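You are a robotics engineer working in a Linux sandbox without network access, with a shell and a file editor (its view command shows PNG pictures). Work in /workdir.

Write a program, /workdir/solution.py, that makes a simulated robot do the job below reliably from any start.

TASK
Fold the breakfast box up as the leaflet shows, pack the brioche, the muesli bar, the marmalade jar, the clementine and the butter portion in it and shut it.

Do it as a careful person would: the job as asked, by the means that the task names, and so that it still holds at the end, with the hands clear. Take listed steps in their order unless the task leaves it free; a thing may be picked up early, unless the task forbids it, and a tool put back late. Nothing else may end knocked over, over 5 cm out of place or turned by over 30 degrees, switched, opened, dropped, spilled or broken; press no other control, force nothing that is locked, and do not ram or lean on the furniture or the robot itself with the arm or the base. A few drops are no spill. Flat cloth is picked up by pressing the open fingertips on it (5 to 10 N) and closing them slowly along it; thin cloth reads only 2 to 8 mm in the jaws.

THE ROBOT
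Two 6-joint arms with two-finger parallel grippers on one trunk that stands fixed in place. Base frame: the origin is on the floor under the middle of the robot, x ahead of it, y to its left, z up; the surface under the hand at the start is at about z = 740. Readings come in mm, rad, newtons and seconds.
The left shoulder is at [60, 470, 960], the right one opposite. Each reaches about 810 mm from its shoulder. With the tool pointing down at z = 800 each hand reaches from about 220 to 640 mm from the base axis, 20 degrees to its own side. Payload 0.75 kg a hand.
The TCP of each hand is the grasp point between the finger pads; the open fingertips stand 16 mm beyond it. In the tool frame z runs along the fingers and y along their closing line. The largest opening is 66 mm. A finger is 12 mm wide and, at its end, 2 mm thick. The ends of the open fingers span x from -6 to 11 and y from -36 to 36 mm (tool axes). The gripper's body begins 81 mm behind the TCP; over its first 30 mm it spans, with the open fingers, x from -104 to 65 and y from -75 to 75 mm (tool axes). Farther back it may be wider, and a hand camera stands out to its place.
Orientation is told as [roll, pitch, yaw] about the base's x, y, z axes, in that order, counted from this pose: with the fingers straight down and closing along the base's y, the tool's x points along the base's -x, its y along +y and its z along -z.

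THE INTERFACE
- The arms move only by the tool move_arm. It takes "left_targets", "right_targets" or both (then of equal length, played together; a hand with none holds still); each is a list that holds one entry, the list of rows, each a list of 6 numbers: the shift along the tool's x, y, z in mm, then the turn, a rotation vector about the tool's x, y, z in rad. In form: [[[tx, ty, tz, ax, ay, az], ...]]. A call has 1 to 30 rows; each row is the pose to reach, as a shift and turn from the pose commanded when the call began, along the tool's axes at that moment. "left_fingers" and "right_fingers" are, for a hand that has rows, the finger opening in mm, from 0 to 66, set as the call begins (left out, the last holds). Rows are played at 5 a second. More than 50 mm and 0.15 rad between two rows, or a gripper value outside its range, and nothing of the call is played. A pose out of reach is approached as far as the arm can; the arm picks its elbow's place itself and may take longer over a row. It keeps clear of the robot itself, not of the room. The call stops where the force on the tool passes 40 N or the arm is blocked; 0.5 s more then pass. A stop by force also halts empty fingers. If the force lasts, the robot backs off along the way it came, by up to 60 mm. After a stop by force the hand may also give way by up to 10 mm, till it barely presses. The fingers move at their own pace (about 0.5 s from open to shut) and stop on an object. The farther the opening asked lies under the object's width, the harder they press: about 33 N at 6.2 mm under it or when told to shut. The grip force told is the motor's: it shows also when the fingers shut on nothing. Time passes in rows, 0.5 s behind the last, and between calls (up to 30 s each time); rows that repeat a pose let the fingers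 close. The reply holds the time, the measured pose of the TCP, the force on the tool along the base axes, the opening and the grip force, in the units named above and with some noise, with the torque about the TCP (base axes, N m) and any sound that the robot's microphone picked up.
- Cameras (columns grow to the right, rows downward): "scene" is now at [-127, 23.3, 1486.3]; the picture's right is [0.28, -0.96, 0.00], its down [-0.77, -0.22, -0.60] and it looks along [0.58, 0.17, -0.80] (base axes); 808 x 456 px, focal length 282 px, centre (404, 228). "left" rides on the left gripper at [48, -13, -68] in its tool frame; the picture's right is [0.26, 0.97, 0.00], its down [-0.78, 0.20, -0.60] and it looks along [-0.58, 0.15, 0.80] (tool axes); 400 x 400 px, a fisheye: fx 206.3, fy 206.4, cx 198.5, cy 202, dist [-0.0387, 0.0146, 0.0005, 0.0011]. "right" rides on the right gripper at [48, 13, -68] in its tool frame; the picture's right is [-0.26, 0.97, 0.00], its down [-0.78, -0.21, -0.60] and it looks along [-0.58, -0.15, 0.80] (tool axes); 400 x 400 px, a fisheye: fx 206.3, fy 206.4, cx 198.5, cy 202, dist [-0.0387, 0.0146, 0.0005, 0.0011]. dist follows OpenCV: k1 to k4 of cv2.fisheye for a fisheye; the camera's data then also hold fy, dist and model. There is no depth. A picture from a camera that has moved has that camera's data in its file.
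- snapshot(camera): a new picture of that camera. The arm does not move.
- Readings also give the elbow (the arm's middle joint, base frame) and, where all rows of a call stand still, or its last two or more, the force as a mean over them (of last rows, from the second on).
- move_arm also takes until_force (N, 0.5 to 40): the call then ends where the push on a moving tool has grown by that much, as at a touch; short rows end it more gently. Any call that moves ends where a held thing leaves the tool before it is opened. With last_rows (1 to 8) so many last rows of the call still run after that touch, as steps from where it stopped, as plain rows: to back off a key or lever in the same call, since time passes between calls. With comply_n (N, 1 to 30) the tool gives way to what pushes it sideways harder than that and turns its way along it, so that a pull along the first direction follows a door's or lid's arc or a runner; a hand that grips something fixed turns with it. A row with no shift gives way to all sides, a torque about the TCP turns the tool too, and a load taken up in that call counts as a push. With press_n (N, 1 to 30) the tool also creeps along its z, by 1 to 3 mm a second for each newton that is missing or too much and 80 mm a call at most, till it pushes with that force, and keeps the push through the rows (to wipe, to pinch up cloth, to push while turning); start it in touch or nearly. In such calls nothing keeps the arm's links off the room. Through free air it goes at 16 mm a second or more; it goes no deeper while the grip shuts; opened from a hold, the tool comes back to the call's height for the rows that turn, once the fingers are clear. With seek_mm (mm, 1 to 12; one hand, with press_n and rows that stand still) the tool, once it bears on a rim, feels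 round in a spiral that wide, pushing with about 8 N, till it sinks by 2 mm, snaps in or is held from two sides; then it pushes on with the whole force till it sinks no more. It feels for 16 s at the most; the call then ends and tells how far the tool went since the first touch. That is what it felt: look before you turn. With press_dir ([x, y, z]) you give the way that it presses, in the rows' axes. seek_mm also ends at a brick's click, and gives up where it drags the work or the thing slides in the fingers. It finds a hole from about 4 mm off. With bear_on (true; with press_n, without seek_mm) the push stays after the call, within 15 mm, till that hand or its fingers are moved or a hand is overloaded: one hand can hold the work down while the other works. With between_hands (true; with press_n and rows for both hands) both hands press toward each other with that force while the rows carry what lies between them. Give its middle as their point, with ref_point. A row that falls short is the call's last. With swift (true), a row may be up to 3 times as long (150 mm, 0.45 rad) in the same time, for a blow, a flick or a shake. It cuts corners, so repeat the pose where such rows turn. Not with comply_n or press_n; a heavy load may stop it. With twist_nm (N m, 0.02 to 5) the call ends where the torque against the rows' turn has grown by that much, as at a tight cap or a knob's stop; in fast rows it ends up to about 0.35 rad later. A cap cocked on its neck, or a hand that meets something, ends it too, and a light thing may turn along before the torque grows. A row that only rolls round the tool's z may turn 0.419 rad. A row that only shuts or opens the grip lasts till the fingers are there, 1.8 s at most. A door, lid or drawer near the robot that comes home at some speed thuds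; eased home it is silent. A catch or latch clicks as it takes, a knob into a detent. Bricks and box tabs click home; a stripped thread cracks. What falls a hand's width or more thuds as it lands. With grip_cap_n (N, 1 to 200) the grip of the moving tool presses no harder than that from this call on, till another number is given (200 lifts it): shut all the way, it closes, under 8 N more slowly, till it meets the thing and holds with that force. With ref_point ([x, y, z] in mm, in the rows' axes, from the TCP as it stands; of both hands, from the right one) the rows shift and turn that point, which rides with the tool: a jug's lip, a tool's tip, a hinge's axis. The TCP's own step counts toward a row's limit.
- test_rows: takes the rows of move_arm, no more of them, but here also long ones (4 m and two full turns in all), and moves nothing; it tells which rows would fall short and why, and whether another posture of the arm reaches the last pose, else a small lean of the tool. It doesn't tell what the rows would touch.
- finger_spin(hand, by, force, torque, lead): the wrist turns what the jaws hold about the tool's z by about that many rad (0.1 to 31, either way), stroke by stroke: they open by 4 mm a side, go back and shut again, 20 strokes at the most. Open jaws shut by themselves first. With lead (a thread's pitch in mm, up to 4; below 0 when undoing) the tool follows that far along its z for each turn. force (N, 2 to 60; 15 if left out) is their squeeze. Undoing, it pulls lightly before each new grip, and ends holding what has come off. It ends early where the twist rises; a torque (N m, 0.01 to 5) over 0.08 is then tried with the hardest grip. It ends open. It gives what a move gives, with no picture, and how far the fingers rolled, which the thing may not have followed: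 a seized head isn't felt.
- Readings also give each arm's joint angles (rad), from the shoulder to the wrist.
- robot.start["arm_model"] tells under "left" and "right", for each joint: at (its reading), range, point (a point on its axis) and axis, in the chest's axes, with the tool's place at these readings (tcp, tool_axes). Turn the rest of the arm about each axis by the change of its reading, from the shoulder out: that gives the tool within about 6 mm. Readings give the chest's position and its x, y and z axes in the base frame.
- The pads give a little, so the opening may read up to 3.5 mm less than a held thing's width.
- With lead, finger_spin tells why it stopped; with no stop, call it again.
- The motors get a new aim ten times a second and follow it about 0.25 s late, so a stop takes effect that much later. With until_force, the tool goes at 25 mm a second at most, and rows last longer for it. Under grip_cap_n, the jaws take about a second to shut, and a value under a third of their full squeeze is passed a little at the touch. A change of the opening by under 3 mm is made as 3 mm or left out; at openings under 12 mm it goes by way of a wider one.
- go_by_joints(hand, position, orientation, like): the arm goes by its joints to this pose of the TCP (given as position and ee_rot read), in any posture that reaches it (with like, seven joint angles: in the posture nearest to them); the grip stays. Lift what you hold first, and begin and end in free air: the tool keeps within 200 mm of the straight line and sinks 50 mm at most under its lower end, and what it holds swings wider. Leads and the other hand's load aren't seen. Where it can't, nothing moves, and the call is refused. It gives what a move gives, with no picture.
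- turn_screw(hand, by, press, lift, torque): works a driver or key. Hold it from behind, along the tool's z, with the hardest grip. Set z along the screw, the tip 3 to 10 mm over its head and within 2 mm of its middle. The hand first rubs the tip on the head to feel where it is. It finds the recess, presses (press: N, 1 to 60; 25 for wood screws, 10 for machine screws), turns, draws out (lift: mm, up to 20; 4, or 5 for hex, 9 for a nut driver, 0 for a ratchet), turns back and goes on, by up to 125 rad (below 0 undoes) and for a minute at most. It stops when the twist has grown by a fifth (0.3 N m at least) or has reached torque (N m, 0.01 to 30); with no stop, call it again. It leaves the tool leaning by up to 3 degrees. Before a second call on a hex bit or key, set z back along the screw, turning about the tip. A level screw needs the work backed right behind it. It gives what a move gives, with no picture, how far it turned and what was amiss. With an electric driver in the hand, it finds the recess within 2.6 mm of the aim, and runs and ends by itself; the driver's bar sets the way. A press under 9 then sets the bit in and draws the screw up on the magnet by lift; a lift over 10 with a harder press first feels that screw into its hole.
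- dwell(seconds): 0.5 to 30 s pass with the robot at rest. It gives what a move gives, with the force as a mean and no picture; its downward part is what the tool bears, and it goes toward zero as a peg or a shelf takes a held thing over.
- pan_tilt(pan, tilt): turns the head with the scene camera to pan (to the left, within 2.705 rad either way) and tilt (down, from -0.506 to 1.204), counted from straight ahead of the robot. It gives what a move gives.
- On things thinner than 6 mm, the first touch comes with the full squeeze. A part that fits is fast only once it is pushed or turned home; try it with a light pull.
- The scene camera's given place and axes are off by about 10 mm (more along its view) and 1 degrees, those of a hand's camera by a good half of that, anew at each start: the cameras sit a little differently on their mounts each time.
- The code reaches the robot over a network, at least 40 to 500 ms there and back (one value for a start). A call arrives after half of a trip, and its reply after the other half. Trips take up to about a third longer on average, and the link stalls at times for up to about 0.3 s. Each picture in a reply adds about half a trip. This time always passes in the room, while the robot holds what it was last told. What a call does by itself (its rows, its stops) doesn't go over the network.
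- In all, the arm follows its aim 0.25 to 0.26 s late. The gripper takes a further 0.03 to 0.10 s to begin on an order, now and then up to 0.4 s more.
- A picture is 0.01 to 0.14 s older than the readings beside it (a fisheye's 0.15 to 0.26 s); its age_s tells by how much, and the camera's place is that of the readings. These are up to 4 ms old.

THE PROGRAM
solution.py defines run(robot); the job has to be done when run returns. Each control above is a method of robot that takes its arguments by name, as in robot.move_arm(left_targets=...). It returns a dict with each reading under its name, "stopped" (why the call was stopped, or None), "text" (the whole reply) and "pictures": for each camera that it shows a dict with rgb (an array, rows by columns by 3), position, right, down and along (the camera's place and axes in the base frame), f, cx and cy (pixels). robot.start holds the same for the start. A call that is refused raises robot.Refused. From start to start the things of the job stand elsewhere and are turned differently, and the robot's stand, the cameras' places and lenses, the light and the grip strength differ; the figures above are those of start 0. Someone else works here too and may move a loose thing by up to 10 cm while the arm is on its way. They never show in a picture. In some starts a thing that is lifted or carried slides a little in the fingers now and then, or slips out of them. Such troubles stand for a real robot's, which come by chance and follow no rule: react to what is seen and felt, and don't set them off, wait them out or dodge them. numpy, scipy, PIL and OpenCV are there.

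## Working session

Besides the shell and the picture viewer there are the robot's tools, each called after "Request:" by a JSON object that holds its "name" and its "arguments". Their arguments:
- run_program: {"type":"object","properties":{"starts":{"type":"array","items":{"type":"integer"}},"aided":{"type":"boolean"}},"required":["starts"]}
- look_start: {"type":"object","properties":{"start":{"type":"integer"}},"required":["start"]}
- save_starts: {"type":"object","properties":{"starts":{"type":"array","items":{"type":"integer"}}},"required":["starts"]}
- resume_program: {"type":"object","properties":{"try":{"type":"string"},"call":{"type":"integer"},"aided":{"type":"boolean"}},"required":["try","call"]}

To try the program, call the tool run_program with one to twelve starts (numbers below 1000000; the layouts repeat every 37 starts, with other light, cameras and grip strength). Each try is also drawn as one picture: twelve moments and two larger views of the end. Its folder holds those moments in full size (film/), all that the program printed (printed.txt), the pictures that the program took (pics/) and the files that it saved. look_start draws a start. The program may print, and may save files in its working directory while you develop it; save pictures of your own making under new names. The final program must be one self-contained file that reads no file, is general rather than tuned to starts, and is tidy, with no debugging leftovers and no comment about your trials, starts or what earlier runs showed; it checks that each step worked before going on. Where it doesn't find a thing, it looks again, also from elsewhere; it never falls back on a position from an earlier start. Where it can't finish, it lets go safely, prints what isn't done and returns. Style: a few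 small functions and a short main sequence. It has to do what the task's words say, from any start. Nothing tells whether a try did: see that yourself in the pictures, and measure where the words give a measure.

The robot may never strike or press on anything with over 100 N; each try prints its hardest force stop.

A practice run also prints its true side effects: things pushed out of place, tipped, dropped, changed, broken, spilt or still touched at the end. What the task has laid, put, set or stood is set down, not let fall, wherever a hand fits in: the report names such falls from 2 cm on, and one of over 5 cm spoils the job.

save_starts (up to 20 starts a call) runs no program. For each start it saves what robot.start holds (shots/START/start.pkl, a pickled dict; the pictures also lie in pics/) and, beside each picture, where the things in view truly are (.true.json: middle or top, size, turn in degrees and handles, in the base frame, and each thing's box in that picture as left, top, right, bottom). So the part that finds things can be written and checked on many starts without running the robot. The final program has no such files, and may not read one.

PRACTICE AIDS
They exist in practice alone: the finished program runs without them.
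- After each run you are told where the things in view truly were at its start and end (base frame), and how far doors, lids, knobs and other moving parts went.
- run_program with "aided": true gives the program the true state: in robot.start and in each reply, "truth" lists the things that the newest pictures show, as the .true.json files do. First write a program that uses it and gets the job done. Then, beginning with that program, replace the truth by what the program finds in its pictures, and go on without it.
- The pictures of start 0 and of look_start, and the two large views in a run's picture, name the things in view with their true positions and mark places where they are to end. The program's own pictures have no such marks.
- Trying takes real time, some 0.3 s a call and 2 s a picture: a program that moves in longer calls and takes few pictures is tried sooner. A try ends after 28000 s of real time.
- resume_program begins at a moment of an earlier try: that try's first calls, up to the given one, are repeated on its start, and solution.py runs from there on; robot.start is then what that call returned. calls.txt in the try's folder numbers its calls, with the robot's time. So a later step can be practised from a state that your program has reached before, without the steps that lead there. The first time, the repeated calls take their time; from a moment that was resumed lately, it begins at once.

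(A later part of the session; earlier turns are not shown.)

Request:
{"name": "run_program", "arguments": {"starts": [100,101,102,103,104,105,106,107,108,109,110,111]}}

```text
start 100: the program ran to its end; ended at 1878 s after 686 calls; force stops 0; side effects: none; picture: runs/128_start100/film.png
truly, at the start (base frame, mm): breakfast box middle [423.0, -117.0, 741.0], turned 168.0 degrees; brioche middle [413.0, 219.0, 757.0], turned -7.0 degrees; breakfast box inside top [422.0, -119.0, 743.0], turned 168.0 degrees; muesli bar middle [411.0, 337.0, 749.0], turned 127.0 degrees; marmalade jar middle [664.0, 177.0, 760.0], turned 74.0 degrees; clementine middle [554.0, 393.0, 759.0], turned 70.0 degrees; butter portion middle [271.0, 197.0, 748.0], turned 11.0 degrees; breakfast box right front ear middle [320.0, 30.0, 741.0], turned to -0.0 degrees (shut 90.0, open 0.0); breakfast box right side middle [295.0, -90.0, 741.0], turned to 0.0 degrees (shut 90.0, open 0.0); breakfast box front wall middle [449.0, 6.0, 741.0], turned to -0.0 degrees (shut 90.0, open 0.0); breakfast box wall top middle [455.0, 38.0, 741.0], turned to -0.0 degrees (shut 90.0, open 0.0); breakfast box inner wall middle [462.0, 69.0, 741.0], turned to -0.0 degrees (shut 90.0, open 0.0); breakfast box right back ear middle [270.0, -210.0, 741.0], turned to 0.0 degrees (shut 90.0, open 0.0); breakfast box back wall middle [397.0, -240.0, 741.0], turned to -0.0 degrees (shut 90.0, open 0.0); breakfast box left front ear middle [576.0, -24.0, 741.0], turned to -0.0 degrees (shut 90.0, open 0.0); breakfast box left side middle [551.0, -144.0, 741.0], turned to 0.0 degrees (shut 90.0, open 0.0)
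truly, at the end (base frame, mm): breakfast box middle [398.0, -82.0, 741.0], turned -173.0 degrees; brioche middle [388.0, -143.0, 760.0], turned 7.0 degrees; breakfast box inside top [398.0, -84.0, 743.0], turned -173.0 degrees; muesli bar middle [385.0, -81.0, 752.0], turned -173.0 degrees; marmalade jar middle [433.0, -30.0, 763.0], turned 88.0 degrees; clementine middle [352.0, -33.0, 762.0], turned 74.0 degrees; butter portion middle [462.0, -111.0, 751.0], turned -83.0 degrees; breakfast box back wall middle [409.0, -179.0, 771.0], turned to 87.7 degrees (shut 90.0, open 0.0); breakfast box right back ear middle [337.0, -183.0, 771.0], turned to 89.5 degrees (shut 90.0, open 0.0); breakfast box left back ear middle [480.0, -166.0, 771.0], turned to 89.5 degrees (shut 90.0, open 0.0); name card middle [376.0, 701.0, 766.0], turned -85.0 degrees; breakfast box lid middle [399.0, -89.0, 802.0], turned to 90.9 degrees (shut 90.0, open 0.0); name card middle [328.0, 696.0, 766.0], turned -85.0 degrees; card holder middle [352.0, 699.0, 748.0], turned -85.0 degrees
truly, parts that move: breakfast box right front ear turns from 90 (shut) to 0 (open) degrees: -0 at the start, -20.7 to 148 on the way, 89.6 at the end; breakfast box right side turns from 90 (shut) to 0 (open) degrees: 0 at the start, -0.2 to 145.3 on the way, 89.7 at the end; breakfast box front wall turns from 90 (shut) to 0 (open) degrees: -0 at the start, -4.6 to 91.5 on the way, 89.6 at the end; breakfast box wall top turns from 90 (shut) to 0 (open) degrees: -0 at the start, -0.4 to 94.3 on the way, 78.6 at the end; breakfast box inner wall turns from 90 (shut) to 0 (open) degrees: -0 at the start, -0.3 to 123.7 on the way, 100.5 at the end; breakfast box right back ear turns from 90 (shut) to 0 (open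) degrees: 0 at the start, -22.5 to 150.1 on the way, 89.5 at the end; breakfast box back wall turns from 90 (shut) to 0 (open) degrees: -0 at the start, -0.9 to 90.4 on the way, 87.7 at the end; breakfast box left front ear turns from 90 (shut) to 0 (open) degrees: -0 at the start, -19.9 to 141.5 on the way, 89.6 at the end
The box is folded, packed and shut.

start 101: the program ran to its end; ended at 1676 s after 695 calls; force stops 0; side effects: none; picture: runs/128_start101/film.png
truly, at the start (base frame, mm): breakfast box middle [444.0, -135.0, 741.0], turned 151.0 degrees; brioche middle [430.0, 244.0, 757.0], turned 165.0 degrees; breakfast box inside top [444.0, -136.0, 743.0], turned 151.0 degrees; muesli bar middle [661.0, 137.0, 749.0], turned 161.0 degrees; marmalade jar middle [343.0, 110.0, 760.0], turned 3.0 degrees; clementine middle [560.0, 228.0, 759.0], turned 159.0 degrees; butter portion middle [452.0, 152.0, 748.0], turned -124.0 degrees; breakfast box right side middle [330.0, -71.0, 741.0], turned to 0.0 degrees (shut 90.0, open 0.0); breakfast box right front ear middle [390.0, 36.0, 741.0], turned to -0.0 degrees (shut 90.0, open 0.0); breakfast box right back ear middle [271.0, -178.0, 741.0], turned to 0.0 degrees (shut 90.0, open 0.0); breakfast box front wall middle [506.0, -25.0, 741.0], turned to -0.0 degrees (shut 90.0, open 0.0); breakfast box back wall middle [383.0, -245.0, 741.0], turned to -0.0 degrees (shut 90.0, open 0.0); breakfast box wall top middle [522.0, 3.0, 741.0], turned to -0.0 degrees (shut 90.0, open 0.0); breakfast box inner wall middle [537.0, 31.0, 741.0], turned to -0.0 degrees (shut 90.0, open 0.0); breakfast box left side middle [559.0, -199.0, 741.0], turned to 0.0 degrees (shut 90.0, open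 0.0); breakfast box right lid wing middle [218.0, -294.0, 741.0], turned to 0.0 degrees (shut 90.0, open 0.0)
truly, at the end (base frame, mm): breakfast box inside top [439.0, -166.0, 743.0], turned -173.0 degrees; breakfast box back wall middle [450.0, -261.0, 771.0], turned to 87.9 degrees (shut 90.0, open 0.0); breakfast box right back ear middle [377.0, -265.0, 771.0], turned to 89.5 degrees (shut 90.0, open 0.0); breakfast box left back ear middle [521.0, -249.0, 771.0], turned to 89.5 degrees (shut 90.0, open 0.0); breakfast box lid middle [439.0, -171.0, 798.0], turned to 92.9 degrees (shut 90.0, open 0.0); name card middle [416.0, 626.0, 766.0], turned -88.0 degrees; name card middle [368.0, 624.0, 766.0], turned -88.0 degrees; card holder middle [392.0, 625.0, 748.0], turned -88.0 degrees; breakfast box right lid wing middle [342.0, -179.0, 775.0], turned to 89.5 degrees (shut 90.0, open 0.0); breakfast box right side middle [337.0, -176.0, 771.0], turned to 89.5 degrees (shut 90.0, open 0.0); breakfast box left lid wing middle [535.0, -157.0, 775.0], turned to 89.7 degrees (shut 90.0, open 0.0); hopper lid middle [531.0, 648.0, 756.0], turned -88.0 degrees; breakfast box left side middle [539.0, -152.0, 771.0], turned to 89.5 degrees (shut 90.0, open 0.0); breakfast box wall top middle [427.0, -71.0, 800.0], turned to 78.6 degrees (shut 90.0, open 0.0)
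truly, parts that move: breakfast box right side turns from 90 (shut) to 0 (open) degrees: 0 at the start, -0.1 to 146.2 on the way, 89.5 at the end; breakfast box right front ear turns from 90 (shut) to 0 (open) degrees: -0 at the start, -24.2 to 149.8 on the way, 89.6 at the end; breakfast box right back ear turns from 90 (shut) to 0 (open) degrees: 0 at the start, -23.2 to 149.7 on the way, 89.5 at the end; breakfast box front wall turns from 90 (shut) to 0 (open) degrees: -0 at the start, -4.6 to 91.4 on the way, 89.6 at the end; breakfast box back wall turns from 90 (shut) to 0 (open) degrees: -0 at the start, -1 to 89.7 on the way, 87.9 at the end; breakfast box wall top turns from 90 (shut) to 0 (open) degrees: -0 at the start, -2.7 to 92.1 on the way, 78.6 at the end; breakfast box inner wall turns from 90 (shut) to 0 (open) degrees: -0 at the start, -2.3 to 125.1 on the way, 100.5 at the end; breakfast box left side turns from 90 (shut) to 0 (open) degrees: 0 at the start, -0.1 to 146.1 on the way, 89.5 at the end
The box is folded, packed and shut.

start 102: the program ran to its end; ended at 3002 s after 1142 calls; force stops 0; side effects: none; picture: runs/128_start102/film.png
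truly, at the start (base frame, mm): breakfast box middle [388.0, -158.0, 741.0], turned 161.0 degrees; brioche middle [304.0, 268.0, 757.0], turned -50.0 degrees; breakfast box inside top [387.0, -159.0, 743.0], turned 161.0 degrees; muesli bar middle [440.0, 236.0, 749.0], turned -99.0 degrees; marmalade jar middle [461.0, 119.0, 760.0], turned -98.0 degrees; clementine middle [536.0, 92.0, 759.0], turned -161.0 degrees; butter portion middle [527.0, 223.0, 748.0], turned 130.0 degrees; breakfast box right side middle [264.0, -116.0, 741.0], turned to 0.0 degrees (shut 90.0, open 0.0); breakfast box right front ear middle [303.0, 0.0, 741.0], turned to -0.0 degrees (shut 90.0, open 0.0); breakfast box front wall middle [428.0, -38.0, 741.0], turned to -0.0 degrees (shut 90.0, open 0.0); breakfast box right back ear middle [225.0, -232.0, 741.0], turned to 0.0 degrees (shut 90.0, open 0.0); breakfast box inner wall middle [448.0, 23.0, 741.0], turned to -0.0 degrees (shut 90.0, open 0.0); breakfast box wall top middle [438.0, -8.0, 741.0], turned to -0.0 degrees (shut 90.0, open 0.0); breakfast box back wall middle [348.0, -277.0, 741.0], turned to -0.0 degrees (shut 90.0, open 0.0); breakfast box left side middle [512.0, -199.0, 741.0], turned to 0.0 degrees (shut 90.0, open 0.0); breakfast box left front ear middle [550.0, -83.0, 741.0], turned to -0.0 degrees (shut 90.0, open 0.0)
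truly, at the end (base frame, mm): breakfast box middle [418.0, -183.0, 741.0], turned -180.0 degrees; brioche middle [405.0, -244.0, 760.0], turned 0.0 degrees; breakfast box inside top [418.0, -185.0, 743.0], turned -180.0 degrees; muesli bar middle [412.0, -182.0, 752.0], turned -1.0 degrees; marmalade jar middle [463.0, -136.0, 763.0], turned -7.0 degrees; clementine middle [377.0, -134.0, 762.0], turned 80.0 degrees; butter portion middle [478.0, -223.0, 751.0], turned -91.0 degrees; breakfast box lid flap middle [419.0, -487.0, 876.0], turned to 78.4 degrees (shut 90.0, open 0.0); breakfast box left lid wing middle [516.0, -405.0, 833.0], turned to 88.7 degrees (shut 90.0, open 0.0); breakfast box right lid wing middle [322.0, -405.0, 833.0], turned to 89.5 degrees (shut 90.0, open 0.0); breakfast box lid middle [419.0, -412.0, 811.0], turned to -1.4 degrees (shut 90.0, open 0.0); breakfast box back wall middle [419.0, -305.0, 755.0], turned to 28.4 degrees (shut 90.0, open 0.0); breakfast box left back ear middle [491.0, -278.0, 771.0], turned to 85.6 degrees (shut 90.0, open 0.0); breakfast box right back ear middle [346.0, -278.0, 771.0], turned to 86.3 degrees (shut 90.0, open 0.0); name card middle [406.0, 637.0, 766.0], turned -89.0 degrees; name card middle [358.0, 636.0, 766.0], turned -89.0 degrees
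truly, parts that move: breakfast box right side turns from 90 (shut) to 0 (open) degrees: 0 at the start, -0.1 to 146.4 on the way, 89.7 at the end; breakfast box right front ear turns from 90 (shut) to 0 (open) degrees: -0 at the start, -25 to 149.3 on the way, 89.6 at the end; breakfast box front wall turns from 90 (shut) to 0 (open) degrees: -0 at the start, -2.3 to 91.3 on the way, 89.6 at the end; breakfast box right back ear turns from 90 (shut) to 0 (open) degrees: 0 at the start, -24.1 to 149.8 on the way, 86.3 at the end; breakfast box inner wall turns from 90 (shut) to 0 (open) degrees: -0 at the start, -0 to 122.3 on the way, 96.5 at the end; breakfast box wall top turns from 90 (shut) to 0 (open) degrees: -0 at the start, -0.1 to 94 on the way, 82.8 at the end; breakfast box back wall turns from 90 (shut) to 0 (open) degrees: -0 at the start, -1.8 to 87.1 on the way, 28.4 at the end; breakfast box left side turns from 90 (shut) to 0 (open) degrees: 0 at the start, -0.1 to 145.4 on the way, 89.7 at the end
Trouble: not packed: marmalade jar
Trouble: not packed: marmalade jar
Trouble: not packed: marmalade jar
Not done: pack the food; shut the lid

start 103: the program ran to its end; ended at 1972 s after 725 calls; force stops 2, the hardest at 42 N; side effects: none; picture: runs/128_start103/film.png
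truly, at the start (base frame, mm): breakfast box middle [432.0, -232.0, 741.0], turned 171.0 degrees; brioche middle [317.0, 50.0, 757.0], turned -101.0 degrees; breakfast box inside top [432.0, -234.0, 743.0], turned 171.0 degrees; muesli bar middle [415.0, 135.0, 749.0], turned 89.0 degrees; marmalade jar middle [489.0, 151.0, 760.0], turned 106.0 degrees; clementine middle [597.0, 176.0, 759.0], turned -37.0 degrees; butter portion middle [271.0, 152.0, 748.0], turned -176.0 degrees; breakfast box right front ear middle [322.0, -91.0, 741.0], turned to -0.0 degrees (shut 90.0, open 0.0); breakfast box right side middle [303.0, -212.0, 741.0], turned to 0.0 degrees (shut 90.0, open 0.0); breakfast box front wall middle [451.0, -107.0, 741.0], turned to -0.0 degrees (shut 90.0, open 0.0); breakfast box wall top middle [456.0, -75.0, 741.0], turned to -0.0 degrees (shut 90.0, open 0.0); breakfast box inner wall middle [461.0, -44.0, 741.0], turned to -0.0 degrees (shut 90.0, open 0.0); breakfast box right back ear middle [285.0, -333.0, 741.0], turned to 0.0 degrees (shut 90.0, open 0.0); breakfast box left front ear middle [580.0, -130.0, 741.0], turned to -0.0 degrees (shut 90.0, open 0.0); breakfast box back wall middle [413.0, -356.0, 741.0], turned to -0.0 degrees (shut 90.0, open 0.0); breakfast box left side middle [562.0, -252.0, 741.0], turned to 0.0 degrees (shut 90.0, open 0.0)
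truly, at the end (base frame, mm): breakfast box inside top [438.0, -181.0, 743.0], turned -175.0 degrees; breakfast box back wall middle [447.0, -277.0, 771.0], turned to 87.9 degrees (shut 90.0, open 0.0); breakfast box right back ear middle [375.0, -280.0, 771.0], turned to 89.5 degrees (shut 90.0, open 0.0); breakfast box left back ear middle [518.0, -266.0, 771.0], turned to 89.5 degrees (shut 90.0, open 0.0); name card middle [370.0, 572.0, 766.0], turned -87.0 degrees; breakfast box lid middle [438.0, -187.0, 797.0], turned to 93.7 degrees (shut 90.0, open 0.0); name card middle [322.0, 569.0, 766.0], turned -87.0 degrees; card holder middle [346.0, 570.0, 748.0], turned -87.0 degrees; hopper lid middle [485.0, 595.0, 756.0], turned -87.0 degrees; breakfast box right lid wing middle [342.0, -193.0, 774.0], turned to 90.6 degrees (shut 90.0, open 0.0); breakfast box right side middle [336.0, -189.0, 771.0], turned to 89.6 degrees (shut 90.0, open 0.0); breakfast box left lid wing middle [535.0, -174.0, 774.0], turned to 89.7 degrees (shut 90.0, open 0.0); breakfast box left side middle [539.0, -170.0, 771.0], turned to 89.6 degrees (shut 90.0, open 0.0); breakfast box wall top middle [429.0, -87.0, 800.0], turned to 79.9 degrees (shut 90.0, open 0.0); cereal hopper middle [493.0, 728.0, 789.0], turned -87.0 degrees; breakfast box lid flap middle [429.0, -95.0, 770.0], turned to 86.2 degrees (shut 90.0, open 0.0)
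truly, parts that move: breakfast box right front ear turns from 90 (shut) to 0 (open) degrees: -0 at the start, -23.5 to 149.7 on the way, 89.6 at the end; breakfast box right side turns from 90 (shut) to 0 (open) degrees: 0 at the start, 0 to 145.7 on the way, 89.6 at the end; breakfast box front wall turns from 90 (shut) to 0 (open) degrees: -0 at the start, -1.4 to 91.1 on the way, 89.6 at the end; breakfast box wall top turns from 90 (shut) to 0 (open) degrees: -0 at the start, -0.2 to 91.4 on the way, 79.9 at the end; breakfast box inner wall turns from 90 (shut) to 0 (open) degrees: -0 at the start, -0 to 119.2 on the way, 99.3 at the end; breakfast box right back ear turns from 90 (shut) to 0 (open) degrees: 0 at the start, -22.2 to 149.3 on the way, 89.5 at the end; breakfast box left front ear turns from 90 (shut) to 0 (open) degrees: -0 at the start, -20.4 to 149.3 on the way, 89.6 at the end; breakfast box back wall turns from 90 (shut) to 0 (open) degrees: -0 at the start, -1.8 to 88.8 on the way, 87.9 at the end
The box is folded, packed and shut.

start 104: the program ran to its end; ended at 1713 s after 704 calls; force stops 0; side effects: none; picture: runs/128_start104/film.png
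truly, at the start (base frame, mm): breakfast box middle [364.0, -286.0, 741.0], turned 152.0 degrees; brioche middle [318.0, 40.0, 757.0], turned 83.0 degrees; breakfast box inside top [363.0, -288.0, 743.0], turned 152.0 degrees; muesli bar middle [444.0, 91.0, 749.0], turned 109.0 degrees; marmalade jar middle [627.0, 123.0, 760.0], turned -54.0 degrees; clementine middle [531.0, -10.0, 759.0], turned -69.0 degrees; butter portion middle [407.0, -8.0, 748.0], turned -161.0 degrees; breakfast box right front ear middle [306.0, -117.0, 741.0], turned to -0.0 degrees (shut 90.0, open 0.0); breakfast box right side middle [248.0, -225.0, 741.0], turned to 0.0 degrees (shut 90.0, open 0.0); breakfast box front wall middle [423.0, -175.0, 741.0], turned to -0.0 degrees (shut 90.0, open 0.0); breakfast box wall top middle [438.0, -146.0, 741.0], turned to -0.0 degrees (shut 90.0, open 0.0); breakfast box inner wall middle [453.0, -118.0, 741.0], turned to -0.0 degrees (shut 90.0, open 0.0); breakfast box right back ear middle [191.0, -334.0, 741.0], turned to 0.0 degrees (shut 90.0, open 0.0); breakfast box back wall middle [305.0, -397.0, 741.0], turned to -0.0 degrees (shut 90.0, open 0.0); breakfast box left front ear middle [536.0, -239.0, 741.0], turned to -0.0 degrees (shut 90.0, open 0.0); breakfast box left side middle [479.0, -347.0, 741.0], turned to 0.0 degrees (shut 90.0, open 0.0)
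truly, at the end (base frame, mm): brioche middle [394.0, -251.0, 760.0], turned -2.0 degrees; breakfast box inside top [417.0, -194.0, 743.0], turned 179.0 degrees; name card middle [418.0, 506.0, 766.0], turned -96.0 degrees; name card middle [465.0, 502.0, 766.0], turned -96.0 degrees; breakfast box back wall middle [415.0, -290.0, 771.0], turned to 87.9 degrees (shut 90.0, open 0.0); breakfast box left back ear middle [488.0, -287.0, 771.0], turned to 89.5 degrees (shut 90.0, open 0.0); card holder middle [442.0, 504.0, 748.0], turned -96.0 degrees; breakfast box right back ear middle [343.0, -284.0, 771.0], turned to 89.5 degrees (shut 90.0, open 0.0); breakfast box lid middle [417.0, -199.0, 798.0], turned to 93.1 degrees (shut 90.0, open 0.0); hopper lid middle [583.0, 507.0, 756.0], turned -96.0 degrees; breakfast box left lid wing middle [514.0, -198.0, 775.0], turned to 90.6 degrees (shut 90.0, open 0.0); breakfast box left side middle [519.0, -194.0, 771.0], turned to 89.7 degrees (shut 90.0, open 0.0); breakfast box right lid wing middle [321.0, -194.0, 775.0], turned to 90.6 degrees (shut 90.0, open 0.0); cereal chute middle [503.0, 669.0, 782.0], turned -96.0 degrees; breakfast box right side middle [316.0, -190.0, 771.0], turned to 89.7 degrees (shut 90.0, open 0.0); cereal hopper middle [610.0, 638.0, 789.0], turned -96.0 degrees
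truly, parts that move: breakfast box right front ear turns from 90 (shut) to 0 (open) degrees: -0 at the start, -22.8 to 149.6 on the way, 89.6 at the end; breakfast box right side turns from 90 (shut) to 0 (open) degrees: 0 at the start, 0 to 145.5 on the way, 89.7 at the end; breakfast box front wall turns from 90 (shut) to 0 (open) degrees: -0 at the start, -5.7 to 91.4 on the way, 89.6 at the end; breakfast box wall top turns from 90 (shut) to 0 (open) degrees: -0 at the start, -0.8 to 94.5 on the way, 83.2 at the end; breakfast box inner wall turns from 90 (shut) to 0 (open) degrees: -0 at the start, -0.6 to 121.6 on the way, 96 at the end; breakfast box right back ear turns from 90 (shut) to 0 (open) degrees: 0 at the start, -21.6 to 149.3 on the way, 89.5 at the end; breakfast box back wall turns from 90 (shut) to 0 (open) degrees: -0 at the start, -0.7 to 88.4 on the way, 87.9 at the end; breakfast box left front ear turns from 90 (shut) to 0 (open) degrees: -0 at the start, -25.9 to 148.4 on the way, 89.6 at the end
The box is folded, packed and shut.

start 105: the program ran to its end; ended at 1769 s after 711 calls; force stops 1, the hardest at 40 N; side effects: none; picture: runs/128_start105/film.png
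truly, at the start (base frame, mm): breakfast box middle [419.0, -119.0, 741.0], turned -162.0 degrees; brioche middle [455.0, 224.0, 757.0], turned -90.0 degrees; breakfast box inside top [419.0, -120.0, 743.0], turned -162.0 degrees; muesli bar middle [647.0, 191.0, 749.0], turned -177.0 degrees; marmalade jar middle [519.0, 369.0, 760.0], turned 130.0 degrees; clementine middle [316.0, 364.0, 759.0], turned 117.0 degrees; butter portion middle [259.0, 217.0, 748.0], turned 110.0 degrees; breakfast box right front ear middle [257.0, -42.0, 741.0], turned to -0.0 degrees (shut 90.0, open 0.0); breakfast box front wall middle [380.0, 1.0, 741.0], turned to -0.0 degrees (shut 90.0, open 0.0); breakfast box right side middle [294.0, -159.0, 741.0], turned to 0.0 degrees (shut 90.0, open 0.0); breakfast box wall top middle [370.0, 32.0, 741.0], turned to -0.0 degrees (shut 90.0, open 0.0); breakfast box inner wall middle [361.0, 62.0, 741.0], turned to -0.0 degrees (shut 90.0, open 0.0); breakfast box right back ear middle [332.0, -275.0, 741.0], turned to 0.0 degrees (shut 90.0, open 0.0); breakfast box left front ear middle [505.0, 38.0, 741.0], turned to -0.0 degrees (shut 90.0, open 0.0); breakfast box back wall middle [457.0, -239.0, 741.0], turned to -0.0 degrees (shut 90.0, open 0.0); breakfast box left side middle [543.0, -79.0, 741.0], turned to 0.0 degrees (shut 90.0, open 0.0)
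truly, at the end (base frame, mm): breakfast box middle [416.0, -97.0, 741.0], turned -167.0 degrees; brioche middle [414.0, -159.0, 760.0], turned 16.0 degrees; breakfast box inside top [416.0, -98.0, 743.0], turned -167.0 degrees; muesli bar middle [405.0, -98.0, 752.0], turned 13.0 degrees; marmalade jar middle [447.0, -39.0, 763.0], turned 142.0 degrees; clementine middle [363.0, -57.0, 762.0], turned -81.0 degrees; butter portion middle [489.0, -118.0, 751.0], turned 103.0 degrees; breakfast box right back ear middle [367.0, -204.0, 771.0], turned to 89.5 degrees (shut 90.0, open 0.0); breakfast box back wall middle [438.0, -192.0, 771.0], turned to 87.9 degrees (shut 90.0, open 0.0); breakfast box left back ear middle [508.0, -171.0, 771.0], turned to 89.5 degrees (shut 90.0, open 0.0); breakfast box lid middle [417.0, -103.0, 797.0], turned to 93.6 degrees (shut 90.0, open 0.0); name card middle [385.0, 703.0, 766.0], turned -87.0 degrees; name card middle [337.0, 701.0, 766.0], turned -87.0 degrees; breakfast box right lid wing middle [322.0, -123.0, 774.0], turned to 89.3 degrees (shut 90.0, open 0.0); breakfast box right side middle [317.0, -120.0, 771.0], turned to 89.6 degrees (shut 90.0, open 0.0); card holder middle [361.0, 702.0, 748.0], turned -87.0 degrees
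truly, parts that move: breakfast box right front ear turns from 90 (shut) to 0 (open) degrees: -0 at the start, -20.5 to 150 on the way, 89.6 at the end; breakfast box front wall turns from 90 (shut) to 0 (open) degrees: -0 at the start, -2.2 to 91.2 on the way, 89.6 at the end; breakfast box right side turns from 90 (shut) to 0 (open) degrees: 0 at the start, 0 to 145.2 on the way, 89.6 at the end; breakfast box wall top turns from 90 (shut) to 0 (open) degrees: -0 at the start, -0.2 to 92.4 on the way, 79 at the end; breakfast box inner wall turns from 90 (shut) to 0 (open) degrees: -0 at the start, -0 to 118.4 on the way, 100.2 at the end; breakfast box right back ear turns from 90 (shut) to 0 (open) degrees: 0 at the start, -22.3 to 148.9 on the way, 89.5 at the end; breakfast box left front ear turns from 90 (shut) to 0 (open) degrees: -0 at the start, -21.4 to 149.7 on the way, 89.6 at the end; breakfast box back wall turns from 90 (shut) to 0 (open) degrees: -0 at the start, -0.7 to 87.9 on the way, 87.9 at the end
The box is folded, packed and shut.

start 106: the program ran to its end; ended at 1642 s after 671 calls; force stops 1, the hardest at 40 N; side effects: none; picture: runs/128_start106/film.png
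truly, at the start (base frame, mm): breakfast box middle [416.0, -218.0, 741.0], turned 155.0 degrees; brioche middle [309.0, 101.0, 757.0], turned 174.0 degrees; breakfast box inside top [415.0, -220.0, 743.0], turned 155.0 degrees; muesli bar middle [481.0, 190.0, 749.0], turned -75.0 degrees; marmalade jar middle [630.0, 215.0, 760.0], turned -121.0 degrees; clementine middle [588.0, 85.0, 759.0], turned 148.0 degrees; butter portion middle [279.0, 12.0, 748.0], turned 169.0 degrees; breakfast box right side middle [298.0, -163.0, 741.0], turned to 0.0 degrees (shut 90.0, open 0.0); breakfast box right front ear middle [349.0, -52.0, 741.0], turned to -0.0 degrees (shut 90.0, open 0.0); breakfast box right back ear middle [246.0, -275.0, 741.0], turned to 0.0 degrees (shut 90.0, open 0.0); breakfast box inner wall middle [496.0, -46.0, 741.0], turned to -0.0 degrees (shut 90.0, open 0.0); breakfast box front wall middle [469.0, -104.0, 741.0], turned to -0.0 degrees (shut 90.0, open 0.0); breakfast box wall top middle [482.0, -75.0, 741.0], turned to -0.0 degrees (shut 90.0, open 0.0); breakfast box back wall middle [363.0, -332.0, 741.0], turned to -0.0 degrees (shut 90.0, open 0.0); name card middle [325.0, 554.0, 766.0], turned -84.0 degrees; name card middle [372.0, 559.0, 766.0], turned -84.0 degrees
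truly, at the end (base frame, mm): breakfast box inside top [425.0, -184.0, 743.0], turned -179.0 degrees; breakfast box back wall middle [426.0, -280.0, 771.0], turned to 87.9 degrees (shut 90.0, open 0.0); breakfast box right back ear middle [353.0, -276.0, 771.0], turned to 89.5 degrees (shut 90.0, open 0.0); breakfast box left back ear middle [498.0, -274.0, 771.0], turned to 89.5 degrees (shut 90.0, open 0.0); name card middle [372.0, 559.0, 766.0], turned -84.0 degrees; name card middle [325.0, 554.0, 766.0], turned -84.0 degrees; breakfast box lid middle [425.0, -189.0, 798.0], turned to 93.0 degrees (shut 90.0, open 0.0); card holder middle [348.0, 557.0, 748.0], turned -84.0 degrees; hopper lid middle [486.0, 587.0, 756.0], turned -84.0 degrees; breakfast box right lid wing middle [328.0, -187.0, 775.0], turned to 90.4 degrees (shut 90.0, open 0.0); breakfast box left lid wing middle [522.0, -184.0, 775.0], turned to 89.0 degrees (shut 90.0, open 0.0); breakfast box right side middle [323.0, -183.0, 771.0], turned to 89.7 degrees (shut 90.0, open 0.0); breakfast box left side middle [526.0, -181.0, 771.0], turned to 89.6 degrees (shut 90.0, open 0.0); cereal hopper middle [488.0, 721.0, 789.0], turned -84.0 degrees; breakfast box wall top middle [423.0, -88.0, 800.0], turned to 81.4 degrees (shut 90.0, open 0.0); cereal chute middle [376.0, 730.0, 782.0], turned -84.0 degrees
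truly, parts that move: breakfast box right side turns from 90 (shut) to 0 (open) degrees: 0 at the start, -0.1 to 146 on the way, 89.7 at the end; breakfast box right front ear turns from 90 (shut) to 0 (open) degrees: -0 at the start, -24.4 to 149.9 on the way, 89.6 at the end; breakfast box right back ear turns from 90 (shut) to 0 (open) degrees: 0 at the start, -23 to 149.4 on the way, 89.5 at the end; breakfast box inner wall turns from 90 (shut) to 0 (open) degrees: -0 at the start, -0 to 123 on the way, 97.8 at the end; breakfast box front wall turns from 90 (shut) to 0 (open) degrees: -0 at the start, -2.3 to 91.4 on the way, 89.6 at the end; breakfast box wall top turns from 90 (shut) to 0 (open) degrees: -0 at the start, -0.2 to 94 on the way, 81.4 at the end; breakfast box back wall turns from 90 (shut) to 0 (open) degrees: -0 at the start, -0.8 to 90.4 on the way, 87.9 at the end; breakfast box left back ear turns from 90 (shut) to 0 (open) degrees: 0 at the start, -22.1 to 146.5 on the way, 89.5 at the end
The box is folded, packed and shut.

start 107: the program ran to its end; ended at 1712 s after 687 calls; force stops 0; side effects: none; picture: runs/128_start107/film.png
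truly, at the start (base frame, mm): breakfast box middle [360.0, -122.0, 741.0], turned -173.0 degrees; brioche middle [311.0, 176.0, 757.0], turned 73.0 degrees; breakfast box inside top [360.0, -124.0, 743.0], turned -173.0 degrees; muesli bar middle [549.0, 117.0, 749.0], turned 4.0 degrees; marmalade jar middle [570.0, 228.0, 760.0], turned -117.0 degrees; clementine middle [396.0, 250.0, 759.0], turned -3.0 degrees; butter portion middle [497.0, 183.0, 748.0], turned -64.0 degrees; breakfast box front wall middle [345.0, 2.0, 741.0], turned to -0.0 degrees (shut 90.0, open 0.0); breakfast box wall top middle [342.0, 35.0, 741.0], turned to -0.0 degrees (shut 90.0, open 0.0); breakfast box right side middle [230.0, -138.0, 741.0], turned to 0.0 degrees (shut 90.0, open 0.0); breakfast box right front ear middle [216.0, -16.0, 741.0], turned to -0.0 degrees (shut 90.0, open 0.0); breakfast box inner wall middle [338.0, 66.0, 741.0], turned to -0.0 degrees (shut 90.0, open 0.0); breakfast box left side middle [490.0, -107.0, 741.0], turned to 0.0 degrees (shut 90.0, open 0.0); breakfast box left front ear middle [475.0, 15.0, 741.0], turned to -0.0 degrees (shut 90.0, open 0.0); breakfast box back wall middle [375.0, -247.0, 741.0], turned to -0.0 degrees (shut 90.0, open 0.0); breakfast box right back ear middle [245.0, -260.0, 741.0], turned to 0.0 degrees (shut 90.0, open 0.0)
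truly, at the end (base frame, mm): breakfast box middle [450.0, -131.0, 741.0], turned -174.0 degrees; breakfast box inside top [450.0, -132.0, 743.0], turned -174.0 degrees; breakfast box right back ear middle [388.0, -231.0, 771.0], turned to 89.5 degrees (shut 90.0, open 0.0); breakfast box back wall middle [460.0, -228.0, 771.0], turned to 87.8 degrees (shut 90.0, open 0.0); breakfast box left back ear middle [531.0, -216.0, 771.0], turned to 89.5 degrees (shut 90.0, open 0.0); breakfast box lid middle [451.0, -138.0, 799.0], turned to 92.6 degrees (shut 90.0, open 0.0); name card middle [335.0, 654.0, 766.0], turned -85.0 degrees; breakfast box right lid wing middle [353.0, -144.0, 776.0], turned to 88.9 degrees (shut 90.0, open 0.0); name card middle [287.0, 650.0, 766.0], turned -85.0 degrees; breakfast box right side middle [349.0, -141.0, 771.0], turned to 89.6 degrees (shut 90.0, open 0.0); card holder middle [311.0, 652.0, 748.0], turned -85.0 degrees; hopper lid middle [449.0, 681.0, 756.0], turned -85.0 degrees; breakfast box left lid wing middle [547.0, -124.0, 776.0], turned to 89.4 degrees (shut 90.0, open 0.0); leaflet middle [731.0, -217.0, 873.0], turned -99.0 degrees; breakfast box left side middle [551.0, -120.0, 771.0], turned to 89.6 degrees (shut 90.0, open 0.0)
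truly, parts that move: breakfast box front wall turns from 90 (shut) to 0 (open) degrees: -0 at the start, -2.3 to 90.8 on the way, 89.6 at the end; breakfast box wall top turns from 90 (shut) to 0 (open) degrees: -0 at the start, -0.6 to 93.3 on the way, 80.6 at the end; breakfast box right side turns from 90 (shut) to 0 (open) degrees: 0 at the start, -0.1 to 145.8 on the way, 89.6 at the end; breakfast box right front ear turns from 90 (shut) to 0 (open) degrees: -0 at the start, -22.1 to 149.6 on the way, 89.6 at the end; breakfast box inner wall turns from 90 (shut) to 0 (open) degrees: -0 at the start, -0.4 to 119.2 on the way, 98.6 at the end; breakfast box left side turns from 90 (shut) to 0 (open) degrees: 0 at the start, -0.1 to 144.5 on the way, 89.6 at the end; breakfast box left front ear turns from 90 (shut) to 0 (open) degrees: -0 at the start, -18.7 to 149.2 on the way, 89.6 at the end; breakfast box back wall turns from 90 (shut) to 0 (open) degrees: -0 at the start, -1.5 to 88.5 on the way, 87.8 at the end
The box is folded, packed and shut.

start 108: the program ran to its end; ended at 1719 s after 709 calls; force stops 1, the hardest at 40 N; side effects: none; picture: runs/128_start108/film.png
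truly, at the start (base frame, mm): breakfast box middle [371.0, -163.0, 741.0], turned -165.0 degrees; brioche middle [568.0, 87.0, 757.0], turned -48.0 degrees; breakfast box inside top [372.0, -165.0, 743.0], turned -165.0 degrees; muesli bar middle [575.0, 221.0, 749.0], turned -150.0 degrees; marmalade jar middle [357.0, 248.0, 760.0], turned -96.0 degrees; clementine middle [537.0, 323.0, 759.0], turned -110.0 degrees; butter portion middle [310.0, 177.0, 748.0], turned -179.0 degrees; breakfast box front wall middle [339.0, -42.0, 741.0], turned to -0.0 degrees (shut 90.0, open 0.0); breakfast box wall top middle [331.0, -11.0, 741.0], turned to -0.0 degrees (shut 90.0, open 0.0); breakfast box inner wall middle [322.0, 20.0, 741.0], turned to -0.0 degrees (shut 90.0, open 0.0); breakfast box right front ear middle [214.0, -79.0, 741.0], turned to -0.0 degrees (shut 90.0, open 0.0); breakfast box right side middle [245.0, -197.0, 741.0], turned to 0.0 degrees (shut 90.0, open 0.0); breakfast box left front ear middle [466.0, -11.0, 741.0], turned to -0.0 degrees (shut 90.0, open 0.0); breakfast box left side middle [498.0, -130.0, 741.0], turned to 0.0 degrees (shut 90.0, open 0.0); breakfast box back wall middle [404.0, -285.0, 741.0], turned to -0.0 degrees (shut 90.0, open 0.0); breakfast box right back ear middle [277.0, -316.0, 741.0], turned to 0.0 degrees (shut 90.0, open 0.0)
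truly, at the end (base frame, mm): breakfast box inside top [435.0, -171.0, 743.0], turned -173.0 degrees; breakfast box back wall middle [446.0, -267.0, 771.0], turned to 87.9 degrees (shut 90.0, open 0.0); breakfast box right back ear middle [374.0, -271.0, 771.0], turned to 89.5 degrees (shut 90.0, open 0.0); breakfast box left back ear middle [518.0, -254.0, 771.0], turned to 89.5 degrees (shut 90.0, open 0.0); breakfast box lid middle [436.0, -177.0, 798.0], turned to 93.3 degrees (shut 90.0, open 0.0); name card middle [371.0, 624.0, 766.0], turned -86.0 degrees; name card middle [323.0, 621.0, 766.0], turned -86.0 degrees; breakfast box right lid wing middle [338.0, -185.0, 774.0], turned to 88.3 degrees (shut 90.0, open 0.0); breakfast box right side middle [334.0, -181.0, 771.0], turned to 89.7 degrees (shut 90.0, open 0.0); card holder middle [347.0, 622.0, 748.0], turned -86.0 degrees; hopper lid middle [485.0, 648.0, 756.0], turned -86.0 degrees; breakfast box left lid wing middle [532.0, -162.0, 774.0], turned to 88.4 degrees (shut 90.0, open 0.0); breakfast box left side middle [536.0, -158.0, 771.0], turned to 89.6 degrees (shut 90.0, open 0.0); breakfast box wall top middle [424.0, -77.0, 800.0], turned to 81.9 degrees (shut 90.0, open 0.0)
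truly, parts that move: breakfast box front wall turns from 90 (shut) to 0 (open) degrees: -0 at the start, -2.3 to 91.2 on the way, 89.6 at the end; breakfast box wall top turns from 90 (shut) to 0 (open) degrees: -0 at the start, -0.3 to 94.2 on the way, 81.9 at the end; breakfast box inner wall turns from 90 (shut) to 0 (open) degrees: -0 at the start, -0.3 to 121.3 on the way, 97.3 at the end; breakfast box right front ear turns from 90 (shut) to 0 (open) degrees: -0 at the start, -19.6 to 149.4 on the way, 89.6 at the end; breakfast box right side turns from 90 (shut) to 0 (open) degrees: 0 at the start, -0.4 to 144.8 on the way, 89.7 at the end; breakfast box left front ear turns from 90 (shut) to 0 (open) degrees: -0 at the start, -21.4 to 148.1 on the way, 89.6 at the end; breakfast box left side turns from 90 (shut) to 0 (open) degrees: 0 at the start, -0.9 to 145.5 on the way, 89.6 at the end; breakfast box back wall turns from 90 (shut) to 0 (open) degrees: -0 at the start, -0.8 to 89 on the way, 87.9 at the end
The box is folded, packed and shut.

start 109: the program ran to its end; ended at 1684 s after 681 calls; force stops 0; side effects: none; picture: runs/128_start109/film.png
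truly, at the start (base frame, mm): breakfast box middle [432.0, -177.0, 741.0], turned -164.0 degrees; brioche middle [327.0, 107.0, 757.0], turned 86.0 degrees; breakfast box inside top [433.0, -178.0, 743.0], turned -164.0 degrees; muesli bar middle [444.0, 116.0, 749.0], turned 12.0 degrees; marmalade jar middle [604.0, 47.0, 760.0], turned 10.0 degrees; clementine middle [466.0, 262.0, 759.0], turned 22.0 degrees; butter portion middle [243.0, 132.0, 748.0], turned -105.0 degrees; breakfast box right front ear middle [274.0, -94.0, 741.0], turned to -0.0 degrees (shut 90.0, open 0.0); breakfast box front wall middle [399.0, -56.0, 741.0], turned to -0.0 degrees (shut 90.0, open 0.0); breakfast box wall top middle [390.0, -24.0, 741.0], turned to -0.0 degrees (shut 90.0, open 0.0); breakfast box inner wall middle [381.0, 6.0, 741.0], turned to -0.0 degrees (shut 90.0, open 0.0); breakfast box right side middle [306.0, -212.0, 741.0], turned to 0.0 degrees (shut 90.0, open 0.0); breakfast box left front ear middle [525.0, -24.0, 741.0], turned to -0.0 degrees (shut 90.0, open 0.0); breakfast box left side middle [558.0, -142.0, 741.0], turned to 0.0 degrees (shut 90.0, open 0.0); breakfast box right back ear middle [340.0, -330.0, 741.0], turned to 0.0 degrees (shut 90.0, open 0.0); breakfast box back wall middle [466.0, -298.0, 741.0], turned to -0.0 degrees (shut 90.0, open 0.0)
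truly, at the end (base frame, mm): breakfast box middle [393.0, -146.0, 741.0], turned -173.0 degrees; brioche middle [380.0, -202.0, 760.0], turned -173.0 degrees; breakfast box inside top [393.0, -148.0, 743.0], turned -173.0 degrees; muesli bar middle [382.0, -142.0, 752.0], turned 6.0 degrees; marmalade jar middle [431.0, -90.0, 763.0], turned -139.0 degrees; clementine middle [346.0, -97.0, 762.0], turned 119.0 degrees; butter portion middle [460.0, -180.0, 751.0], turned 96.0 degrees; breakfast box back wall middle [405.0, -243.0, 771.0], turned to 87.9 degrees (shut 90.0, open 0.0); breakfast box left back ear middle [476.0, -230.0, 771.0], turned to 89.5 degrees (shut 90.0, open 0.0); breakfast box right back ear middle [332.0, -247.0, 771.0], turned to 89.5 degrees (shut 90.0, open 0.0); name card middle [347.0, 610.0, 766.0], turned -85.0 degrees; breakfast box lid middle [394.0, -153.0, 797.0], turned to 93.4 degrees (shut 90.0, open 0.0); name card middle [300.0, 606.0, 766.0], turned -85.0 degrees; card holder middle [324.0, 608.0, 748.0], turned -85.0 degrees; hopper lid middle [462.0, 637.0, 756.0], turned -85.0 degrees; breakfast box left lid wing middle [490.0, -138.0, 774.0], turned to 88.9 degrees (shut 90.0, open 0.0)
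truly, parts that move: breakfast box right front ear turns from 90 (shut) to 0 (open) degrees: -0 at the start, -25.7 to 150 on the way, 89.6 at the end; breakfast box front wall turns from 90 (shut) to 0 (open) degrees: -0 at the start, -4.7 to 90.5 on the way, 89.5 at the end; breakfast box wall top turns from 90 (shut) to 0 (open) degrees: -0 at the start, -5.1 to 93.1 on the way, 84.6 at the end; breakfast box inner wall turns from 90 (shut) to 0 (open) degrees: -0 at the start, -4.8 to 111.3 on the way, 94.7 at the end; breakfast box right side turns from 90 (shut) to 0 (open) degrees: 0 at the start, 0 to 146.9 on the way, 89.6 at the end; breakfast box left front ear turns from 90 (shut) to 0 (open) degrees: -0 at the start, -20.1 to 149.8 on the way, 89.6 at the end; breakfast box left side turns from 90 (shut) to 0 (open) degrees: 0 at the start, -0.6 to 145 on the way, 89.6 at the end; breakfast box right back ear turns from 90 (shut) to 0 (open) degrees: 0 at the start, -24.5 to 149.3 on the way, 89.5 at the end
The box is folded, packed and shut.

start 110: the program ran to its end; ended at 2677 s after 1134 calls; force stops 1, the hardest at 47 N; side effects: none; picture: runs/128_start110/film.png
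truly, at the start (base frame, mm): breakfast box middle [425.0, -339.0, 741.0], turned 177.0 degrees; brioche middle [343.0, -73.0, 757.0], turned 143.0 degrees; breakfast box inside top [425.0, -340.0, 743.0], turned 177.0 degrees; muesli bar middle [612.0, -90.0, 749.0], turned -174.0 degrees; marmalade jar middle [545.0, 87.0, 760.0], turned 75.0 degrees; clementine middle [475.0, -1.0, 759.0], turned -134.0 degrees; butter portion middle [685.0, -175.0, 748.0], turned 64.0 degrees; paddle wheel middle [411.0, 570.0, 760.0], turned -93.0 degrees; cereal chute middle [510.0, 564.0, 782.0], turned -93.0 degrees; crumb pan middle [365.0, 788.0, 749.0], turned -93.0 degrees; name card middle [432.0, 398.0, 766.0], turned -93.0 degrees; cereal hopper middle [619.0, 538.0, 789.0], turned -93.0 degrees; breakfast box back wall middle [419.0, -464.0, 741.0], turned to -0.0 degrees (shut 90.0, open 0.0); name card middle [480.0, 396.0, 766.0], turned -93.0 degrees; card holder middle [456.0, 397.0, 748.0], turned -93.0 degrees; breakfast box right side middle [295.0, -332.0, 741.0], turned to 0.0 degrees (shut 90.0, open 0.0)
truly, at the end (base frame, mm): breakfast box middle [438.0, -162.0, 741.0], turned -173.0 degrees; brioche middle [429.0, -223.0, 760.0], turned 7.0 degrees; breakfast box inside top [438.0, -164.0, 743.0], turned -173.0 degrees; muesli bar middle [424.0, -167.0, 752.0], turned -173.0 degrees; marmalade jar middle [475.0, -112.0, 763.0], turned -128.0 degrees; clementine middle [390.0, -119.0, 762.0], turned -127.0 degrees; butter portion middle [506.0, -194.0, 751.0], turned -84.0 degrees; breakfast box lid flap middle [476.0, -462.0, 879.0], turned to 78.2 degrees (shut 90.0, open 0.0); breakfast box right lid wing middle [368.0, -393.0, 834.0],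 turned to 87.9 degrees (shut 90.0, open 0.0); breakfast box lid middle [466.0, -388.0, 812.0], turned to -1.4 degrees (shut 90.0, open 0.0); breakfast box left lid wing middle [562.0, -369.0, 834.0], turned to 88.9 degrees (shut 90.0, open 0.0); name card middle [432.0, 398.0, 766.0], turned -93.0 degrees; name card middle [480.0, 396.0, 766.0], turned -93.0 degrees; card holder middle [456.0, 397.0, 748.0], turned -93.0 degrees; cereal chute middle [510.0, 564.0, 782.0], turned -93.0 degrees; breakfast box right back ear middle [378.0, -265.0, 771.0], turned to 85.6 degrees (shut 90.0, open 0.0)
truly, parts that move: breakfast box back wall turns from 90 (shut) to 0 (open) degrees: -0 at the start, -0.6 to 85.4 on the way, 29.2 at the end; breakfast box right side turns from 90 (shut) to 0 (open) degrees: 0 at the start, -0.1 to 146.2 on the way, 89.4 at the end; breakfast box left back ear turns from 90 (shut) to 0 (open) degrees: 0 at the start, -26 to 148.7 on the way, 85.3 at the end; breakfast box right back ear turns from 90 (shut) to 0 (open) degrees: 0 at the start, -24.8 to 149.4 on the way, 85.6 at the end; breakfast box left side turns from 90 (shut) to 0 (open) degrees: 0 at the start, -0.3 to 146.7 on the way, 89.4 at the end; breakfast box lid turns from 90 (shut) to 0 (open) degrees: 0 at the start, -11 to 1.8 on the way, -1.4 at the end; breakfast box front wall turns from 90 (shut) to 0 (open) degrees: -0 at the start, -3.1 to 91.2 on the way, 89.6 at the end; breakfast box left lid wing turns from 90 (shut) to 0 (open) degrees: 0 at the start, 0 to 149.4 on the way, 88.9 at the end
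Trouble: not packed: marmalade jar
Trouble: not packed: marmalade jar
Trouble: not packed: marmalade jar
Not done: pack the food; shut the lid

start 111: the program ran to its end; ended at 1903 s after 782 calls; force stops 1, the hardest at 42 N; side effects: none; picture: runs/128_start111/film.png
truly, at the start (base frame, mm): breakfast box middle [353.0, -138.0, 741.0], turned 149.0 degrees; brioche middle [341.0, 111.0, 757.0], turned -94.0 degrees; breakfast box inside top [353.0, -139.0, 743.0], turned 149.0 degrees; muesli bar middle [425.0, 137.0, 749.0], turned -75.0 degrees; marmalade jar middle [556.0, 177.0, 760.0], turned 20.0 degrees; clementine middle [549.0, 100.0, 759.0], turned 31.0 degrees; butter portion middle [258.0, 223.0, 748.0], turned -97.0 degrees; breakfast box front wall middle [417.0, -30.0, 741.0], turned to -0.0 degrees (shut 90.0, open 0.0); breakfast box right front ear middle [303.0, 34.0, 741.0], turned to -0.0 degrees (shut 90.0, open 0.0); breakfast box wall top middle [434.0, -2.0, 741.0], turned to -0.0 degrees (shut 90.0, open 0.0); breakfast box right side middle [241.0, -72.0, 741.0], turned to 0.0 degrees (shut 90.0, open 0.0); breakfast box inner wall middle [450.0, 26.0, 741.0], turned to -0.0 degrees (shut 90.0, open 0.0); breakfast box left front ear middle [528.0, -99.0, 741.0], turned to -0.0 degrees (shut 90.0, open 0.0); breakfast box left side middle [466.0, -204.0, 741.0], turned to 0.0 degrees (shut 90.0, open 0.0); breakfast box back wall middle [290.0, -246.0, 741.0], turned to -0.0 degrees (shut 90.0, open 0.0); breakfast box right back ear middle [179.0, -177.0, 741.0], turned to 0.0 degrees (shut 90.0, open 0.0)
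truly, at the end (base frame, mm): breakfast box inside top [425.0, -165.0, 743.0], turned -173.0 degrees; breakfast box back wall middle [437.0, -261.0, 771.0], turned to 87.8 degrees (shut 90.0, open 0.0); breakfast box right back ear middle [365.0, -265.0, 771.0], turned to 89.5 degrees (shut 90.0, open 0.0); name card middle [387.0, 575.0, 766.0], turned -91.0 degrees; breakfast box left back ear middle [508.0, -248.0, 771.0], turned to 89.5 degrees (shut 90.0, open 0.0); name card middle [339.0, 576.0, 766.0], turned -91.0 degrees; breakfast box lid middle [426.0, -171.0, 798.0], turned to 92.9 degrees (shut 90.0, open 0.0); card holder middle [363.0, 576.0, 748.0], turned -91.0 degrees; hopper lid middle [503.0, 591.0, 756.0], turned -91.0 degrees; breakfast box right lid wing middle [329.0, -179.0, 775.0], turned to 88.8 degrees (shut 90.0, open 0.0); breakfast box right side middle [324.0, -176.0, 771.0], turned to 89.6 degrees (shut 90.0, open 0.0); breakfast box left lid wing middle [523.0, -155.0, 775.0], turned to 88.7 degrees (shut 90.0, open 0.0); leaflet middle [696.0, -224.0, 873.0], turned -90.0 degrees; breakfast box left side middle [526.0, -151.0, 771.0], turned to 89.6 degrees (shut 90.0, open 0.0); cereal hopper middle [520.0, 723.0, 789.0], turned -91.0 degrees; breakfast box wall top middle [414.0, -71.0, 800.0], turned to 79.7 degrees (shut 90.0, open 0.0)
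truly, parts that move: breakfast box front wall turns from 90 (shut) to 0 (open) degrees: -0 at the start, -3 to 91.4 on the way, 89.6 at the end; breakfast box right front ear turns from 90 (shut) to 0 (open) degrees: -0 at the start, -22.7 to 149.9 on the way, 89.6 at the end; breakfast box wall top turns from 90 (shut) to 0 (open) degrees: -0 at the start, -1.5 to 90.7 on the way, 79.7 at the end; breakfast box right side turns from 90 (shut) to 0 (open) degrees: 0 at the start, -0.2 to 145.5 on the way, 89.6 at the end; breakfast box inner wall turns from 90 (shut) to 0 (open) degrees: -0 at the start, -1.3 to 122.1 on the way, 99.5 at the end; breakfast box left front ear turns from 90 (shut) to 0 (open) degrees: -0 at the start, -17.3 to 149.2 on the way, 89.6 at the end; breakfast box left side turns from 90 (shut) to 0 (open) degrees: 0 at the start, -0.1 to 144 on the way, 89.6 at the end; breakfast box back wall turns from 90 (shut) to 0 (open) degrees: -0 at the start, -2.2 to 89.7 on the way, 87.8 at the end
The box is folded, packed and shut.
```

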